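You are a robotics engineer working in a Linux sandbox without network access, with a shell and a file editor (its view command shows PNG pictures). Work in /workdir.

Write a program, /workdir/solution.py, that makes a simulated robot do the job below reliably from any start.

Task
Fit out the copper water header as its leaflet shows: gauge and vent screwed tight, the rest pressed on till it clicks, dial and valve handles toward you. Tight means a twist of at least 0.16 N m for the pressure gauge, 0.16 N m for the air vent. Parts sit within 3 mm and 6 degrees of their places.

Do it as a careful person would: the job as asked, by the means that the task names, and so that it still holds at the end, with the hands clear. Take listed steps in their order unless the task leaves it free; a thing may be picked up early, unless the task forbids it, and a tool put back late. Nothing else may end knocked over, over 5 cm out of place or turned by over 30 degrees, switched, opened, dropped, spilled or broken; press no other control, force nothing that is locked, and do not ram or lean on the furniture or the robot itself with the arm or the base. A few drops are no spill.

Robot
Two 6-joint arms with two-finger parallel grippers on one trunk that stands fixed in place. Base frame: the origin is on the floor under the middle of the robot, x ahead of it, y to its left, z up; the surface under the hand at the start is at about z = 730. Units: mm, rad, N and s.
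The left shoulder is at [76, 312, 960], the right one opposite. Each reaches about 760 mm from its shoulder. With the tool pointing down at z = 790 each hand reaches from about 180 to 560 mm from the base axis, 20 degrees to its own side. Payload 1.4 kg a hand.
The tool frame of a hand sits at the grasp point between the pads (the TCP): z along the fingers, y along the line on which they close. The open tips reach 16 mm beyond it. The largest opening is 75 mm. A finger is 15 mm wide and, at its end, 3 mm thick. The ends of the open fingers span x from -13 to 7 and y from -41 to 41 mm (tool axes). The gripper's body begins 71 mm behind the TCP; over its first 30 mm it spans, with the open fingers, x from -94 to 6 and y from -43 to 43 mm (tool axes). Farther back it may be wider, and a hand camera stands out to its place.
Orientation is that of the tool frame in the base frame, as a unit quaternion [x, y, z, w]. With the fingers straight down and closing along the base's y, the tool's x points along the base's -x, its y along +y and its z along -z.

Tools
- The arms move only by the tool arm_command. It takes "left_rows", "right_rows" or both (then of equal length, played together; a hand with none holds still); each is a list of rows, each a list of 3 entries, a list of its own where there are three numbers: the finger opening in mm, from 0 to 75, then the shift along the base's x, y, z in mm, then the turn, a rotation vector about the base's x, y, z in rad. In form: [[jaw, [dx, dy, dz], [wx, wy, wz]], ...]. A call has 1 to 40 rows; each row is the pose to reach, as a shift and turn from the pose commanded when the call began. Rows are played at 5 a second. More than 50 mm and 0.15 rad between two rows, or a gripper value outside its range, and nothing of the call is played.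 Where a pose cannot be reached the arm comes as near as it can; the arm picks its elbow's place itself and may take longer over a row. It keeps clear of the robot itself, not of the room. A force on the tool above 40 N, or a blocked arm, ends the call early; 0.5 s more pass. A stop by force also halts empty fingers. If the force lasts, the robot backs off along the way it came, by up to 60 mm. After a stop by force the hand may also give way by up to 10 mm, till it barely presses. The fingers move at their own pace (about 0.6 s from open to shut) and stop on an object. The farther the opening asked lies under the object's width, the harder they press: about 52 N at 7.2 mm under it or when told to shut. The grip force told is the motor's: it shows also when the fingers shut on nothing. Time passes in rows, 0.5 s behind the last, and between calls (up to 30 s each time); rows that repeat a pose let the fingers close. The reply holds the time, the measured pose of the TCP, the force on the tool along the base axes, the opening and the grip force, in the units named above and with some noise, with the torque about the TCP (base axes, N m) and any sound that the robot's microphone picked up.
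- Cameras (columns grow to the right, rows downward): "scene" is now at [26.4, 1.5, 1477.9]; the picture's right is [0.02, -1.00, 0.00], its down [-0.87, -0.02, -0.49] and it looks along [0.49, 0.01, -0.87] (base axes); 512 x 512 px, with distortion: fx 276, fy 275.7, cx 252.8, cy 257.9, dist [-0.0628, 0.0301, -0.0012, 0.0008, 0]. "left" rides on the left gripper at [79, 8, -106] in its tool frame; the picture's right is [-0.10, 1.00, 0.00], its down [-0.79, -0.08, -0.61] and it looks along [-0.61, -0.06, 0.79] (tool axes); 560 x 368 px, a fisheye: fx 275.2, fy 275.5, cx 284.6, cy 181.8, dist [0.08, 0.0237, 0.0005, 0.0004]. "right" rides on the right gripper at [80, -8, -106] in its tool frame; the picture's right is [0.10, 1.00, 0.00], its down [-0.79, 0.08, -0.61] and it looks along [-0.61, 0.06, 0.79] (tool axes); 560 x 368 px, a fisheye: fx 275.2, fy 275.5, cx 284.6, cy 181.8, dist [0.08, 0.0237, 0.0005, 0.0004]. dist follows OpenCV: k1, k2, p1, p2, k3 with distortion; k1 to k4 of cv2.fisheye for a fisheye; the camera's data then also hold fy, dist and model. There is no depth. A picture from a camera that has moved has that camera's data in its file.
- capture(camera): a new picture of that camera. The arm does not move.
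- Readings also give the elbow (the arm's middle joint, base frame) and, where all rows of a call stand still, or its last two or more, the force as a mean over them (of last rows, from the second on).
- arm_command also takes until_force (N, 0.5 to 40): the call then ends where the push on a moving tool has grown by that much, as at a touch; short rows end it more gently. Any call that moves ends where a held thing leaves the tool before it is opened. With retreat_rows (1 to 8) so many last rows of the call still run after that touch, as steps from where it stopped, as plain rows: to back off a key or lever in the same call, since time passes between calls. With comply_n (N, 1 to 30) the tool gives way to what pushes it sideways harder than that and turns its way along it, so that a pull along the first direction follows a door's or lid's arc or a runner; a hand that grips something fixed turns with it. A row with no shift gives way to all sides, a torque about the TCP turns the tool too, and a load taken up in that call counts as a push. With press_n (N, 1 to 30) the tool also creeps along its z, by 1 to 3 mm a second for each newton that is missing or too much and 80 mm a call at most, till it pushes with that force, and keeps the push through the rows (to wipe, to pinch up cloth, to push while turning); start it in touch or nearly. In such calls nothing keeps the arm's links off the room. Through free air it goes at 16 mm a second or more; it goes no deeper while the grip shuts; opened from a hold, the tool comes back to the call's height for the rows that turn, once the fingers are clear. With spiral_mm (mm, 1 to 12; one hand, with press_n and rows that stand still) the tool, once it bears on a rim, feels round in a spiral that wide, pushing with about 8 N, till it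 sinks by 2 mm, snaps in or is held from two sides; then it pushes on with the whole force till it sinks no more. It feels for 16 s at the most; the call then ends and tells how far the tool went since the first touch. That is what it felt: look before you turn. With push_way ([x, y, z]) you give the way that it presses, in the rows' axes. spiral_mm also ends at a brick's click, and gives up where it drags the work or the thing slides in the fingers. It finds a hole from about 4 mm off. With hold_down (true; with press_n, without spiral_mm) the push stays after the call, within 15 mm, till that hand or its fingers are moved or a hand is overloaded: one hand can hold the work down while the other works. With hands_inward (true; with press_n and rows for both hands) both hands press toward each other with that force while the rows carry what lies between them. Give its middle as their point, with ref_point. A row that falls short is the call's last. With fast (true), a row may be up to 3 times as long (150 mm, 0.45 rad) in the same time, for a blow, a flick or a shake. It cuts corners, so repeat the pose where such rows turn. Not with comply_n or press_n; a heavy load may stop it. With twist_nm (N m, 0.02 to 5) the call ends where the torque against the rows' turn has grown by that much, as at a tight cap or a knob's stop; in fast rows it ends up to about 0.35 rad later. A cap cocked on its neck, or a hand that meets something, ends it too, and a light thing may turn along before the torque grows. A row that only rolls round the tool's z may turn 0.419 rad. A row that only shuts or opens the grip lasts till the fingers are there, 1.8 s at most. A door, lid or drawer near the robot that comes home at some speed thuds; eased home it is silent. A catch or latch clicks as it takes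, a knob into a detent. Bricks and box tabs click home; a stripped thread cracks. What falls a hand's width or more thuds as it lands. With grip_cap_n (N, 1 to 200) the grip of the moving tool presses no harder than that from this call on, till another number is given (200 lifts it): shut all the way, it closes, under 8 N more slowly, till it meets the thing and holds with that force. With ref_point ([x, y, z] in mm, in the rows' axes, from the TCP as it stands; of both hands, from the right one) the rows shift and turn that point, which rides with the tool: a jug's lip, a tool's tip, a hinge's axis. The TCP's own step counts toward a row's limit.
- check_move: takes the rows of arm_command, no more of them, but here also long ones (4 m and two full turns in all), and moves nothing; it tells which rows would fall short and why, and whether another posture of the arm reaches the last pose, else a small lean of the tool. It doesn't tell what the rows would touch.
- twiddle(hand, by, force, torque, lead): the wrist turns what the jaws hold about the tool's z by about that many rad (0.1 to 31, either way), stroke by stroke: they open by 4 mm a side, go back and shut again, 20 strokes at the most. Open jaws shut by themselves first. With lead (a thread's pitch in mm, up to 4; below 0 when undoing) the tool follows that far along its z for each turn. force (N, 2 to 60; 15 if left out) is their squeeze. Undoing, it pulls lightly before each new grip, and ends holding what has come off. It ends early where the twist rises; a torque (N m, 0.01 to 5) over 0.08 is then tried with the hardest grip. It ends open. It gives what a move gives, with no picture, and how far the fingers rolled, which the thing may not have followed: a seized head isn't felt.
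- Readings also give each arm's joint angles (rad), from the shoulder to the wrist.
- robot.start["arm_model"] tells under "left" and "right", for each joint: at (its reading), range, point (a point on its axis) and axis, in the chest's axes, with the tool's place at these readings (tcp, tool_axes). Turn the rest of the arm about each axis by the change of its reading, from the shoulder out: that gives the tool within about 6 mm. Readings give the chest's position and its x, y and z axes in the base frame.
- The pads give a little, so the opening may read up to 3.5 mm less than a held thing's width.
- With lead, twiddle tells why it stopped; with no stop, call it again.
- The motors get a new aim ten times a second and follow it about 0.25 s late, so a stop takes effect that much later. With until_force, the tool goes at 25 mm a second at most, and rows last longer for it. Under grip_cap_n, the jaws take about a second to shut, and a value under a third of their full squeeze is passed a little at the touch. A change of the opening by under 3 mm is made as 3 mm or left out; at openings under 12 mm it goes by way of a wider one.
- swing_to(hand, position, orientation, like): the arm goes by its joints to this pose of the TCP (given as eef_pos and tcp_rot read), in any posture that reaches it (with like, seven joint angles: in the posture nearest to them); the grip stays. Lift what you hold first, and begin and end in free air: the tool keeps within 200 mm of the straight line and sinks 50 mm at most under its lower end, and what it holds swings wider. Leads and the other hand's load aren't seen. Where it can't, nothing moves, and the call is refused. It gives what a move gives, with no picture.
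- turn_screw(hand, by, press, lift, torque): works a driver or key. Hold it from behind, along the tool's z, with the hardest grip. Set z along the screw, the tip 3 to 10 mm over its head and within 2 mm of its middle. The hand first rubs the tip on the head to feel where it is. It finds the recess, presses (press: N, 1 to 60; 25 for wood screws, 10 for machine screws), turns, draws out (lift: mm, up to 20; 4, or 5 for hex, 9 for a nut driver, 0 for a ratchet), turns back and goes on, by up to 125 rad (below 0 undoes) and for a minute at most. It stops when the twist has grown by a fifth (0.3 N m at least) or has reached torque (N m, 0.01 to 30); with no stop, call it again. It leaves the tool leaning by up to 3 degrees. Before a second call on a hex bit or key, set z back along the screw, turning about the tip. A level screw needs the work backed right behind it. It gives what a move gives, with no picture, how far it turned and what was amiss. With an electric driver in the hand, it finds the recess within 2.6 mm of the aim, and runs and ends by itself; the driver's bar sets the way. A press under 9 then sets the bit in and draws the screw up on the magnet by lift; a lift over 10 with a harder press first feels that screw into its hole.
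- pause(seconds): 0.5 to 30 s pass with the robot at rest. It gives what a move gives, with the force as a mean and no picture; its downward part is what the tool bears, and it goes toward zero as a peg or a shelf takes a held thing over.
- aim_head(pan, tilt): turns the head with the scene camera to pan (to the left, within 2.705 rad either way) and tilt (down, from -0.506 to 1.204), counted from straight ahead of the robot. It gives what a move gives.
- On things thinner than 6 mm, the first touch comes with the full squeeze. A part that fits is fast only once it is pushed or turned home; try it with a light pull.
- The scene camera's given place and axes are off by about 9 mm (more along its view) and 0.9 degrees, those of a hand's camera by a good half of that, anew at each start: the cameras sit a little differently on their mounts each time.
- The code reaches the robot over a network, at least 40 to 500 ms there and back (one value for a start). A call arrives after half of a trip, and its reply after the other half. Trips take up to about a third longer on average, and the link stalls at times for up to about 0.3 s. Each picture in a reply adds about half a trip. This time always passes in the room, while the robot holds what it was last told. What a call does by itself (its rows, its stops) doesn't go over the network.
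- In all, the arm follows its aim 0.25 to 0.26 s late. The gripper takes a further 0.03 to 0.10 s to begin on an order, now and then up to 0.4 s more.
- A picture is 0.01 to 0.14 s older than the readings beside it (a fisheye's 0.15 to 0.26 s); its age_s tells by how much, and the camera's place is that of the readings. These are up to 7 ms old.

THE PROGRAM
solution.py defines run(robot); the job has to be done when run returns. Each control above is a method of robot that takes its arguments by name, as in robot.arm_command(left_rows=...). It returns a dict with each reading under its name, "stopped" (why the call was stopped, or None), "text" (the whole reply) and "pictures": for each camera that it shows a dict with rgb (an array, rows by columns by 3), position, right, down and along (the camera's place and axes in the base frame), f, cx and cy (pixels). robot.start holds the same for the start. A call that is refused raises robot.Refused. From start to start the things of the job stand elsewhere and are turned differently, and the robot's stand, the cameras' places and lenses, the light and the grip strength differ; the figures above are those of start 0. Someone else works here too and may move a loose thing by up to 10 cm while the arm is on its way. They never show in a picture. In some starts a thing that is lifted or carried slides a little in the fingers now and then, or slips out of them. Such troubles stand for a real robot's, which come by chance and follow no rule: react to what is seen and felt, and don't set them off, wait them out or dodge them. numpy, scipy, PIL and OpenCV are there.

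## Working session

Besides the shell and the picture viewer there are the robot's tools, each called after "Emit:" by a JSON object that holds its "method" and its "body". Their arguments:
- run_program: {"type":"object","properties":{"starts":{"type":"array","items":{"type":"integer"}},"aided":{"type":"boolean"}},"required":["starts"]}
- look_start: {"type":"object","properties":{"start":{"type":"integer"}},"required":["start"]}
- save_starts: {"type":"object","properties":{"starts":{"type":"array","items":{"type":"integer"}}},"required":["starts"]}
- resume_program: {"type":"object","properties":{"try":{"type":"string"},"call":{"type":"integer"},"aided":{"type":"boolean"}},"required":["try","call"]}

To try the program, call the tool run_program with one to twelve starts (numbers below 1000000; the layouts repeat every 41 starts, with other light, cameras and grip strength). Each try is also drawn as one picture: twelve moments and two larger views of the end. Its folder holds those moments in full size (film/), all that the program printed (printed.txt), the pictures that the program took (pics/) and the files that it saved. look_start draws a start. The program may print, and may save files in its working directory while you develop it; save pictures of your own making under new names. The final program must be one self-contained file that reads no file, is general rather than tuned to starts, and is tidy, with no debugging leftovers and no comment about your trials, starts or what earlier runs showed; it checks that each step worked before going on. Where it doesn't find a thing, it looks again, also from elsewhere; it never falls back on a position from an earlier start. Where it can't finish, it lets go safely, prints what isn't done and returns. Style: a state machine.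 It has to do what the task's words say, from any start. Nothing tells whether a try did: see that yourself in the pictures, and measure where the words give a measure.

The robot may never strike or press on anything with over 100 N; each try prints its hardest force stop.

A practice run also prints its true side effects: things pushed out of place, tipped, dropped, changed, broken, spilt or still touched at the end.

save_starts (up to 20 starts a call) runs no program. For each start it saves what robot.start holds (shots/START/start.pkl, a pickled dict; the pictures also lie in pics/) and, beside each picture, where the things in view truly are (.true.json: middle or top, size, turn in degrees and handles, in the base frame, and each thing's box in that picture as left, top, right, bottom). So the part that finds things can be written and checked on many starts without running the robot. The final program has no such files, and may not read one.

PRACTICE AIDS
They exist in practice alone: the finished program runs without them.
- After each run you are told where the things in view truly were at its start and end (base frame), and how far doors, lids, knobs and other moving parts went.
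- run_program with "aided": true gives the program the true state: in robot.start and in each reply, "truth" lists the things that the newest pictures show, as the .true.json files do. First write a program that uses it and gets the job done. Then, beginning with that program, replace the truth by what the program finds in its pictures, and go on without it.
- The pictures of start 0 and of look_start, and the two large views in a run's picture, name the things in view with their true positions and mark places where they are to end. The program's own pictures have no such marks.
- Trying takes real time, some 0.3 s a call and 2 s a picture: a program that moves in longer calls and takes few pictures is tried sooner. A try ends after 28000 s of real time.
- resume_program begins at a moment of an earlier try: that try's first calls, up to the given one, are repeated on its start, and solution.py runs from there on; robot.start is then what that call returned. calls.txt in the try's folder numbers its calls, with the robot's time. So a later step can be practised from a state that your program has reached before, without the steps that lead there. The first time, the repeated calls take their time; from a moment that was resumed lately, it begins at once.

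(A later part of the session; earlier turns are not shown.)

```bash
cd /workdir && wc -l src/*.py && cat src/k_job.py
```

```text
   115 src/a_geom.py
   200 src/b_shapes.py
    66 src/c_things.py
    47 src/d_camera.py
    56 src/e_classifier.py
   204 src/f_fitting.py
   278 src/g_kinematics.py
   284 src/h_grasps.py
   218 src/i_hands.py
   473 src/j_workplace.py
   599 src/k_job.py
  1314 src/z_weights.py
  3854 total
# --------------------------------------------------------------------------
# The job: a state machine.  Each state's method does one step, checks it and names the next state.
# --------------------------------------------------------------------------

State = Enum("State", "ORIENT SURVEY CHOOSE SEEK SHOVE PICK CARRY PUT_DOWN SET_ON PRESS PUSH_HOME SCREW UNSCREW "
                      "CHECK INSPECT RECOVER LAY_DOWN FINISH DONE")

MOST_EFFORTS, MOST_SEARCHES, MOST_GOES, MOST_TROUBLES = 24, 3, 5, 60
THREAD, THREAD_LEAD = 8 * np.pi, 1.5 / (2 * np.pi)  # rad from a thread's start to its end, and mm for each
TIGHT = 0.4  # N m over the free thread's torque: well above the 0.16 asked for, as the reading holds some friction.
# The aims at a socket and at a stub, in mm away from the camera and across; the wrist yields outward under a load.
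SOCKET_PECKS = [[0, 0], [1.5, 0], [-1.5, 0], [0, 1.5], [0, -1.5], [3, 0], [-3, 0]]
STUB_PECKS = [[-1, 0], [-2.8, 0], [-1, 2], [-1, -2], [1, 0], [-4.5, 0], [3, 0]]


class Wrench:
    """The hand that turns a threaded part from above, stroke by stroke: in (sense -1) or out (sense 1)."""

    def __init__(self, world, part, sense):
        self.jaw, height = (70, 57) if part.kind.name == "gauge" else (46, 52)
        self.part, self.sense, self.centre = part, sense, apply(world.place(part), height * EZ)
        ranges = {s: stroke_range(hand.arm, world.room(part), self.centre, self.jaw) for s, hand in world.hands.items()}
        side = min(ranges, key=ranges.get)
        cost, self.lean, *ends = ranges[side]
        if not np.isfinite(cost):
            raise Trouble("no arm can turn the %s" % part.name)
        self.hand, (self.first, self.last) = world.take(side), ends[::-sense]
        self.at = self.start()

    @property
    def scope(self):
        """The angle that is left of this stroke."""
        return self.sense * (self.last - self.at)

    def start(self):
        """The azimuth at which a stroke begins; the gauge can only be taken by its faces or across its rim."""
        wait = (self.sense * (heading(self.part.pose[:3, 0]) - self.first) + DEG) % (np.pi / 2) - DEG
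        return self.first + self.sense * wait * (not self.part.kind.round)

    def tools(self, azimuths, dip=0.0):
        rise = np.clip(THREAD - self.part.turned, 0, THREAD) * THREAD_LEAD
        return turning_tool(self.centre + (rise - dip) * EZ, azimuths, self.lean)

    def sweep(self, to, dip=0.0, torque=None):
        azimuths = np.linspace(self.at, to, 2 + int(abs(to - self.at) / 0.12))[1:]
        return self.hand.stroke(self.tools(azimuths, dip), torque)

    def grip(self):
        self.hand.grip(0)
        if self.hand.width < 15:
            raise Trouble("the fingers didn't get the %s" % self.part.name)

    def turn(self, angle, dip=0.0, torque=None):
        """Turns the part by an angle, aiming dip below it; tells whether it did before the torque had grown so much."""
        part, before = self.part, self.hand.tool
        whole = self.sweep(self.at + self.sense * angle, dip, torque)
        angle = self.sense * angle if whole else rotvec_of(self.hand.tool @ inv(before))[2]
        self.at, part.turned = self.at + angle, part.turned - angle
        part.pose = nudge(angle * THREAD_LEAD * EZ, angle * EZ, self.centre) @ part.pose
        return whole

    def go_back(self):
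        """Opens the fingers and brings them to the start of the next stroke."""
        self.hand.relax()
        self.hand.grip(self.jaw)
        self.sweep(self.start())
        self.at = self.start()
        self.hand.settle(self.tools(self.at), 1.3)
        self.part.spread = spread_of(0.3, [0.3 * DEG, 0.3 * DEG, 4 * DEG])


class Job:
    def __init__(self, robot):
        self.world = Workplace(robot)
        self.part = self.route = self.goal = self.plan = None
        self.width, self.plain = 0.0, False
        self.troubles = self.fumbles = self.inspections = 0

    @property
    def hand(self):
        return self.world.hand

    def open_parts(self):
        """The parts that are still to be fitted and haven't been given up."""
        def hopeful(p):
            return p.efforts < MOST_EFFORTS and (p.pose is not None or p.searches < MOST_SEARCHES)

        return [p for p in self.world.parts
                if not p.fitted and hopeful(p) and (p.base is None or hopeful(p.base) or p.base.seated and p.base.fast)]

    # ---- seeing what there is

    def orient(self):
        """Parks the arms and finds the header with the head's camera."""
        world = self.world
        world.take(None)
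        ahead = world.robot.start["head pan, tilt"][0]
        for tilt, pan in zip(*grid([0.95, 0.75], ahead + np.array([0, 0.6, -0.6, 1.2, -1.2]))):
            view = world.head_view(pan, float(tilt))
            header = world.spot_header(view)
            if header and abs(heading(header.centre) - pan) > 0.2:
                view = world.head_view(heading(header.centre))
                header = world.spot_header(view)
            if header:
                world.anchor(header, view)
                return State.SURVEY
        print("The header was not found.")
        return State.FINISH

    def survey(self):
        """Looks the bench over and finds the parts, those that are easiest to tell first."""
        world = self.world
        views = world.sweep()
        world.fit_leaflet(views, (20, 12, 7, 4, 2))
        for part in 2 * sorted(world.parts, key=lambda p: ["valve", "pipe", "vent", "gauge", "cap"].index(p.kind.name)):
            if part.pose is None:
                world.find(part, views)
        return State.CHOOSE

    def seek(self):
        """Looks for a lost part: from two sides where it may be and where it was last, then all over the bench."""
        world, part, views = self.world, self.part, []
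        part.searches += 1
        for point in [p for p in (part.suspect, part.last) if p is not None]:
            upright = world.at_home(part, point - part.shape.centre[2] * EZ)
            for distance in (280.0, 210.0):
                views += world.look_at(point if upright else np.append(point[:2], BENCH_Z + 15),
                                       [view.eye for view in views], distance=distance)
            if world.find(part, views, point):
                break
        else:
            views += world.sweep([view.eye for view in views] + [world.header.centre + 300 * EZ] * (part.searches > 1))
            for lost in world.parts:
                if lost.pose is None:
                    world.find(lost, views)
        if part.pose is not None:
            part.searches, part.efforts = 0, part.efforts + 1
        return State.CHOOSE

    # ---- planning

    def picks(self, part, room, play=PLAY, skew=0.0):
        """For each arm, the cost and the tool's pose of each grasp of a part where it lies."""
        kind, costs, tools = part.kind, {}, {}
        lift = 45 if kind.name == "pipe" else 30
        for side, hand in self.world.hands.items():
            cost, tool = (a[0] for a in kind_costs(hand.arm, room, kind, part.pose[None], slice(None), lift, play, skew))
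            costs[side], tools[side] = cost + part.aversion(side, tool), tool
        return costs, tools

    def plan_for(self, part, errand=False, limit=np.inf):
        """Tells whether there is a way to bring a part on, and if so makes it the plan."""
        world = self.world
        room, arms = world.room(part), {side: hand.arm for side, hand in world.hands.items()}
        place = part.pose if part.seated else world.place(part)
        route = Route(arms, room, part.kind, place, world.spots(room)[:0 if part.seated else None], errand)
        best = limit
        for play, skew in [(PLAY, 0)] + SHIFTS[:1 if part.seated else None]:
            costs, tools = self.picks(part, world.room() if skew else room, play, skew)
            cost, side, k = route.first(costs)
            if cost < best:
                best, self.part, self.route = cost, part, route
                self.width, self.plain = part.kind.widths[k], part.kind.plain[k] and not skew
                self.plan = side, tools[side][k], jaw_for(self.width, play), skew
            if best < min(limit, 12):
                break
        return best < limit

    def plan_shove(self, part):
        """Tells whether a part can be pushed toward more room, and if so makes that the plan."""
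        world, best = self.world, np.inf
        room, whole_room = world.room(part), world.room()
        for gain, start, travel in [] if world.at_home(part, part.pose[:3, 3]) else shoves(room, part):
            tools = pushing_tools(start, np.arange(5, 72, 11), np.arange(-2, 3) * 0.6)
            for side, hand in world.hands.items():
                costs = pushing_costs(hand.arm, whole_room, tools)
                k = np.isfinite(costs)
                for share in (0.25, 0.5, 0.75, 1):
                    costs[k] += pushing_costs(hand.arm, room, pose(share * travel) @ tools[k], 1.5) / 4
                costs += part.aversion(side, tools) - gain
                if costs.min() < best:
                    best, self.part, self.plan = costs.min(), part, (side, tools[costs.argmin()], travel)
        return best < np.inf

    def endangered(self, other, part):
        """Whether another part would be hard to get at once this one stands on the header."""
        world = self.world
        if np.linalg.norm((other.centre - world.place(part)[:3, 3])[:2]) > 220 or other.kind.name == "pipe":
            return False
        later = min(c.min() for c in self.picks(other, world.room(other, [Thing(part.shape, world.place(part))]))[0].values())
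        return later > 3.5 and later > 1 + min(c.min() for c in self.picks(other, world.room(other))[0].values())

    def choose(self):
        """Takes up the leaflet's next step; parts that are in its way, or that it would shut in, are moved first."""
        parts = self.open_parts()
        if not parts:
            return State.INSPECT
        for self.part in parts:
            if self.part.pose is None:
                return State.SEEK
        due = sorted((p for p in parts if p.step == parts[0].step), key=lambda p: not p.seated)
        part = self.part = due[0]
        if part.goes >= MOST_GOES and not part.captive:
            part.unseat()
        if part.seated:
            if part.kind.threaded:
                spoilt = part.fast and (self.world.twist(part) > 0 or part.goes > 1)
                return State.UNSCREW if spoilt else State.SCREW
            if (part.fast or part.goes % 2 == 0) and self.plan_for(part):
                return State.PICK
            part.efforts += 5 * part.fast
            return State.CHOOSE if part.fast else State.PUSH_HOME
        loose = [p for p in parts if not p.seated]
        for limit, part in [(limit, part) for limit in (14, np.inf) for part in due]:
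            if self.plan_for(part, limit=limit):
                for other in loose:
                    if other is not part and self.endangered(other, part) and self.plan_for(other, True):
                        break
                return State.PICK
        ends = np.array([due[0].centre, self.world.place(due[0])[:3, 3]])
        near = {p: np.linalg.norm((ends - p.centre)[:, :2], axis=1).min() for p in loose if p is not due[0]}
        for other in sorted(near, key=near.get):
            if near[other] < 130 and other.kind.name != "pipe" and self.plan_for(other, True):
                return State.PICK
        if self.plan_shove(due[0]):
            return State.SHOVE
        due[0].efforts += 4
        due[0].lose()
        return State.CHOOSE

    # ---- taking and leaving

    def follow(self, goal):
        """Looks at the part again, and gives the pose that the tool should take now instead of goal."""
        part, before = self.part, self.part.pose
        self.world.look(self.hand, part)
        if part.pose is None or (np.abs(part.miss(before, part.pose)) > np.repeat([12, 20 * DEG], 3)).any():
            raise Trouble("the %s isn't where it was" % part.name)
        return part.motion(before, part.pose) @ goal

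    def come_round(self, goal, jaw):
        """Brings the open fingers round the part, guided by their camera; gives the tool's pose there."""
        world, hand, part = self.world, self.hand, self.part
        way = hand.way_out(world.room(), goal, jaw)
        hand.travel(world.room(), pose(way) @ goal, jaw)
        part.spread = part.spread + (not part.seated) * spread_of([2, 2, 0.7], 2 * DEG)
        for share, tolerance in ((0.35, 3), (0, 1.2)):
            goal = self.follow(goal)
            if not np.isfinite(tool_costs(hand.arm, world.room(part), goal[None], jaw, 10, 2.5)[0]):
                raise Trouble("the fingers have no room round the %s" % part.name)
            hand.settle(pose(share * way) @ goal, tolerance)
        return goal

    def let_go(self, jaw=None):
        """Opens the fingers, draws them off the part and looks at how it stands."""
        world, hand, part = self.world, self.hand, self.part
        hand.grip(jaw or jaw_for(hand.width + 1))
        hand.part, part.spread = None, spread_of([1.5, 1.5, 1], 3 * DEG)
        hand.glide(pose(hand.way_out(world.room(), hand.tool, hand.jaw)) @ hand.tool)
        world.look(hand, part)
        if part.pose is None:
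            raise Trouble("the %s isn't where it was left" % part.name)
        world.seat(part)

    def hover(self, goal, rises):
        """Brings the shut fingertips down over a pose by the part, guided by their camera; gives that pose."""
        self.hand.travel(self.world.room(), raised(goal, 28), 0)
        for rise in rises:
            goal = self.follow(goal)
            self.hand.settle(raised(goal, rise), 1)
        return goal

    def shove(self):
        """Pushes a part that lies too tight to be gripped a little way off; it is then looked for anew."""
        side, goal, travel = self.plan
        hand, part = self.world.take(side), self.part
        part.efforts += 1
        part.shunned.append((side, goal))
        goal = self.hover(goal, (10, 0))
        part.pose = pose(0.8 * travel) @ part.pose
        part.lose()
        hand.glide(pose(travel) @ goal, 3)
        hand.glide(pose(-travel / 10) @ hand.tool, 5)
        hand.glide(raised(hand.tool, 30), 8)
        return State.CHOOSE

    def pick(self):
        """Takes hold of the part as planned, and lifts it unless it stands on its place."""
        side, goal, jaw, skew = self.plan
        hand = self.world.take(side)
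        part, self.fumbles = self.part, 0
        part.efforts += 1
        part.shunned.append((side, goal))
        goal = self.come_round(goal, jaw)
        hand.grip(0)
        if not -4.5 < hand.width - self.width < 2.5:
            raise Trouble("the fingers didn't get the %s" % part.name)
        hand.part, hand.clicked = part, False
        hand.grasp = hand.taken = inv(part.pose) @ skewed(goal, -skew, part.pose) @ pose(apply(inv(goal), hand.tool[:3, 3]) * [1, 0, 1])
        if part.seated:
            return State.PRESS
        hand.glide(raised(hand.tool, 45 if part.kind.name == "pipe" else 30), 8)
        self.world.look(hand)
        part.shunned.pop()
        return State.CARRY

    def carry(self):
        """Carries the part over its place, or over a rest on the bench from which it can be taken anew."""
        world, hand, part = self.world, self.hand, self.part
        trusted = self.plain and (hand.sure > 0.4 or part.efforts > 6)
        self.route.room = world.room()
        self.goal, final = self.route.goal(hand.side, hand.grasp, jaw_for(self.width), trusted)
        if self.goal is None:
            return State.LAY_DOWN
        hand.travel(world.room(), raised(self.goal, part.kind.entry + 22 if final else 28) @ hand.grasp)
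        self.watch_load()
        return State.SET_ON if final else State.PUT_DOWN

    def watch_load(self):
        """Looks at the held part, which has to sit in the fingers much as it was thought to."""
        grasp = self.hand.grasp
        self.world.look(self.hand)
        if np.linalg.norm(rotvec_of(inv(grasp) @ self.hand.grasp)) > 8 * DEG:
            raise Trouble("the %s sits otherwise in the fingers" % self.part.name)

    def steer(self, goal, tolerance):
        """Moves the held part to a pose, as far as the readings tell."""
        hand = self.hand
        hand.settle(self.part.motion(hand.held, goal) @ hand.tool, tolerance, 8)

    def put_down(self):
        """Sets the part down on the bench."""
        hand, part = self.hand, self.part
        self.route.tried.append(apply(self.goal, part.kind.middle))
        self.steer(raised(self.goal, 5), 2.5)
        hand.sink(0.5 - part.miss(hand.held, self.goal)[2], 8)
        hand.sink(14, 2.4, TOUCH / 2)
        part.lay(raised(hand.held, part.miss(hand.held, self.goal)[2]), spread_of(2, 3 * DEG))
        if hand.force[2] > TOUCH:
            hand.relax()
        self.let_go()
        return State.CHOOSE

    # ---- fitting

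    def bring(self, goal, tolerance):
        """Steers the held part to a pose till a picture shows it there."""
        for _ in range(5):
            self.steer(goal, tolerance)
            self.watch_load()
            miss = self.part.miss(self.part.pose, goal)
            if np.linalg.norm(miss[:2]) < tolerance and abs(miss[2]) < 2 and np.linalg.norm(miss[3:]) < 1.5 * DEG:
                return
        if np.linalg.norm(miss[:3]) > 3 or np.linalg.norm(miss[3:]) > 3 * DEG:
            raise Trouble("the %s couldn't be steered to its place" % self.part.name)

    def height(self):
        """How far the held part is above its place, by the readings."""
        return self.hand.held[2, 3] + FLEX * self.hand.force[2] - self.world.place(self.part)[2, 3]

    def slide_on(self):
        """Lowers a part that is to be pressed on; tells whether it got past the rim before it met resistance."""
        entry = self.part.kind.entry
        binds = 1 if self.part.kind.name == "cap" else 8
        self.hand.sink(entry + 20, 3.8, TOUCH)
        return self.height() < (entry + binds) / 2

    def start_thread(self):
        """Lowers a threaded part till it bears, and rubs it round; tells whether a picture shows it in its socket."""
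        hand, part = self.hand, self.part
        hand.sink(16, 2.7, TOUCH / 2)
        hand.dither(2.0)
        self.world.look(hand, strained=True)
        miss = part.miss(part.pose, self.goal)
        inside = -miss[2] < part.kind.entry - 2.2 and np.linalg.norm(miss[:2]) < 3 and np.linalg.norm(miss[3:]) < 5 * DEG
        return inside and (hand.sure > 0.3 or part.efforts > 6)

    def set_on(self):
        """Lowers the part onto its stub or into its socket; where it meets the rim, it tries a little to the side."""
        world, hand, part = self.world, self.hand, self.part
        threaded, above = part.kind.threaded, raised(self.goal, part.kind.entry + 4)
        away = spin(EZ, heading(self.goal[:3, 3] - apply(hand.tool, CAMERA)))
        for peck in SOCKET_PECKS if threaded else STUB_PECKS:
            self.bring(pose(apply(away, [*peck, 0])) @ above, 0.75 if threaded else 1.2)
            if self.start_thread() if threaded else self.slide_on():
                break
            hand.relax()
            hand.glide(raised(hand.tool, max(part.kind.entry + 6 - self.height(), 5)), 4)
            self.watch_load()
        else:
            raise Trouble("the %s didn't go in" % part.name)
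        part.seated = True
        if not threaded:
            return State.PRESS
        hand.relax()
        part.pose = raised(self.goal, THREAD * THREAD_LEAD)
        self.let_go()
        return State.CHOOSE

    def straighten(self):
        """Sets the held part upright, with its handle to the front: clicked on, it still has some play."""
        world, hand, part = self.world, self.hand, self.part
        pivot = world.place(part.base or part)[:3, 3]
        for _ in range(5):
            world.look(hand, strained=True)
            sway, twist = world.sway(part, True), world.twist(part)
            if np.linalg.norm(sway) < 1 and abs(twist) < 1.5 * DEG:
                break
            swing = np.clip(np.cross(EZ, sway) / world.lever(part), -1.5 * DEG, 1.5 * DEG)
            hand.push(np.array([0, 0, 0, *swing[:2], np.clip(twist, -0.3, 0.3)]), pivot)

    def press(self):
        """Presses the held part on till it clicks."""
        world, hand, part = self.world, self.hand, self.part
        place = world.place(part)
        if not part.fast:
            part.goes += 1
            part.fast = hand.press(place[:3, 3], self.height() + 12)
        if part.fast and part.kind.name != "cap":
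            self.straighten()
        part.pose = raised(place, 0 if part.fast else max(self.height(), 1)) @ spin(EZ, -world.twist(part))
        self.let_go()
        return State.CHECK

    def push_home(self):
        """Presses a part home from above with the shut fingertips, where a grip on it wouldn't hold."""
        world, part = self.world, self.part
        part.efforts, part.goes = part.efforts + 1, part.goes + 1
        tools = pushing_tools(apply(part.pose, 2 * part.kind.middle), np.arange(12, 56, 6))
        costs = {side: pushing_costs(hand.arm, world.room(part), tools) for side, hand in world.hands.items()}
        side = min(costs, key=lambda s: costs[s].min())
        if not np.isfinite(costs[side].min()):
            raise Trouble("no arm can push on the %s" % part.name)
        hand = world.take(side)
        goal = self.hover(tools[costs[side].argmin()], (10, 5))
        hand.clicked = False
        hand.sink(15, 3, TOUCH)
        part.fast = hand.press(part.pose[:3, 3], part.pose[2, 3] - world.place(part)[2, 3] + 16)
        if part.fast:
            part.pose = raised(part.pose, world.place(part)[2, 3] - part.pose[2, 3])
        hand.glide(raised(goal, 25), 6)
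        part.spread = spread_of([1.5, 1.5, 1], 2 * DEG)
        world.look(hand)
        return State.CHECK

    def check(self):
        """Judges the part that was just fitted; a valve's handle is seen best from the front."""
        world, part = self.world, self.part
        if part.fast and part.kind.name == "valve":
            part.spread = spread_of(0.7, [DEG, DEG, 5 * DEG])
            world.look_at(part.centre, distance=190.0, frontal=True)
        lax = part.kind.threaded or part.efforts > 10
        self.judge(part, *((5 * DEG, 2.6) if lax else (3 * DEG, 2.0)), close=True)
        return State.CHOOSE

    def judge(self, part, most_twist, most_sway, close=False):
        """Counts a part as fitted if it is fast on its place and faces the right way; a pipe has to stand straight."""
        twist = self.world.twist(part)
        sway = np.linalg.norm(self.world.sway(part, close)) if part.base else 0
        part.fitted = part.seated and part.fast and abs(twist) < most_twist and sway < most_sway
        if part.fitted:
            part.pose = self.world.place(part) @ spin(EZ, -twist)
        elif part.fast and not part.kind.threaded:
            part.efforts += 3

    def screw(self):
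        """Turns a threaded part down till it is tight, bearing on it during the first stroke."""
        part = self.part
        part.efforts += 1
        wrench, free, most = Wrench(self.world, part, -1), [], max(THREAD, part.turned) + 2 * np.pi
        self.come_round(wrench.tools(wrench.at), wrench.jaw)
        while not self.tighten(wrench, free):
            if part.turned > most:
                raise Trouble("the %s doesn't get tight" % part.name)
            wrench.go_back()
            self.follow(wrench.tools(wrench.at))
        self.hand.relax()
        part.fast, part.goes = True, part.goes + 1
        part.pose = self.world.place(part) @ spin(EZ, -self.world.twist(part))
        self.let_go(wrench.jaw)
        return State.CHECK

    def tighten(self, wrench, free):
        """One stroke, in small steps near the thread's end; free gathers the free thread's torques."""
        hand, part = self.hand, self.part
        dip, loaded, careful = 0 if part.captive else 4.5, 0.0, False
        wrench.grip()
        if dip:
            wrench.turn(0, dip)
        while wrench.scope > DEG:
            easy = THREAD - 50 * DEG - part.turned
            careful = careful or easy < 3 * DEG
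            step = min(wrench.scope, 2.5 * DEG if careful else easy)
            whole = wrench.turn(step, dip, None if careful else 0.5)
            if whole and not careful:
                free.append(hand.moment[2])
            torque = hand.moment[2] - (np.median(free) if free else 0.1)
            loaded = (loaded + step) * (careful and torque > TIGHT / 2)
            if careful and (torque > TIGHT or loaded > 20 * DEG):
                return True
            careful = careful or not whole
        return False

    def unscrew(self):
        """Undoes a part whose thread ends with the dial the wrong way, so that it can be set in anew."""
        part = self.part
        part.efforts += 1
        wrench = Wrench(self.world, part, 1)
        self.come_round(wrench.tools(wrench.at), wrench.jaw)
        while True:
            wrench.grip()
            wrench.turn(min(wrench.scope, part.turned + 30 * DEG))
            if part.turned < -25 * DEG:
                break
            wrench.go_back()
            self.follow(wrench.tools(wrench.at))
        self.hand.relax()
        part.unseat()
        self.let_go(wrench.jaw)
        return State.CHOOSE

    # ---- the end, and what goes wrong

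    def inspect(self):
        """Looks the header over; a part that is missing or faces the wrong way is taken up again."""
        world, views = self.world, []
        self.inspections += 1
        for y in (110, -110):
            views += world.look_at(apply(world.header.pose, [0, y, 90]), distance=260.0, frontal=True)
        views = [view for view in views if view.sure > 0.4]
        for part in world.parts:
            if part.fitted and views:
                part.pose, part.spread = world.place(part), world.play(part)
                refine(views, world.scene(), [part], (4, 3, 2))
                share, area = np.array([view.agreement(world.scene(), part) for view in views]).T
                self.judge(part, 5.2 * DEG, 2.3)
                if area.sum() > 400 and share @ area < 0.3 * area.sum():
                    part.lose()
        return State.CHOOSE if self.open_parts() and self.inspections < 3 else State.FINISH

    def recover(self):
        """After a trouble: takes the strain off; a loose part in the hand is carried on, anything else let go."""
        world, hand = self.world, self.hand
        hand.relax()
        if hand.part and not hand.part.seated:
            self.fumbles += 1
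            self.plain = self.plain and self.fumbles < 2
            if self.fumbles > 3:
                return State.LAY_DOWN
            if world.room().clearance(hand.arm, hand.q, hand.width, hand.load) < 12:
                hand.glide(raised(hand.tool, 20), 6)
            world.look(hand)
            return State.CARRY
        if hand.part or hand.jaw == 0 and hand.width > 6:
            hand.part = None
            hand.grip(jaw_for(hand.width))
        if world.room().clearance(hand.arm, hand.q, hand.width) < 12:
            hand.glide(pose(hand.way_out(world.room(), hand.tool, hand.width)) @ hand.tool, 8)
        return State.CHOOSE if self.part else State.SURVEY if world.header else State.ORIENT

    def lay_down(self):
        """Lowers a part that can't be brought anywhere till it touches something, and lets it go there."""
        hand, part = self.hand, self.part
        part.efforts += 2
        try:
            hand.sink(hand.headroom(self.world.room()), 4, TOUCH)
            hand.relax()
        finally:
            part.pose, hand.part = hand.held, None
        self.let_go()
        return State.CHOOSE

    def finish(self):
        """Lets go, parks the arms and tells what isn't done."""
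        world = self.world
        try:
            if self.hand.part and not self.hand.part.seated:
                self.lay_down()
            self.recover()
            world.take(None)
        except (Trouble, world.robot.Refused) as trouble:
            print("The arms are not parked: %s." % trouble)
        left = [part.name for part in world.parts if not part.fitted]
        print("Not done: %s." % ", ".join(left) if left else "The header is fitted out.")
        return State.DONE

    def step(self, state):
        try:
            return getattr(self, state.name.lower())()
        except (Trouble, self.world.robot.Refused) as trouble:
            print("%s: %s." % (state.name, trouble))
            self.troubles += 1
            return State.RECOVER if self.troubles < MOST_TROUBLES else State.FINISH


def run(robot):
    job, state = Job(robot), State.ORIENT
    while state is not State.DONE:
        state = job.step(state)
```

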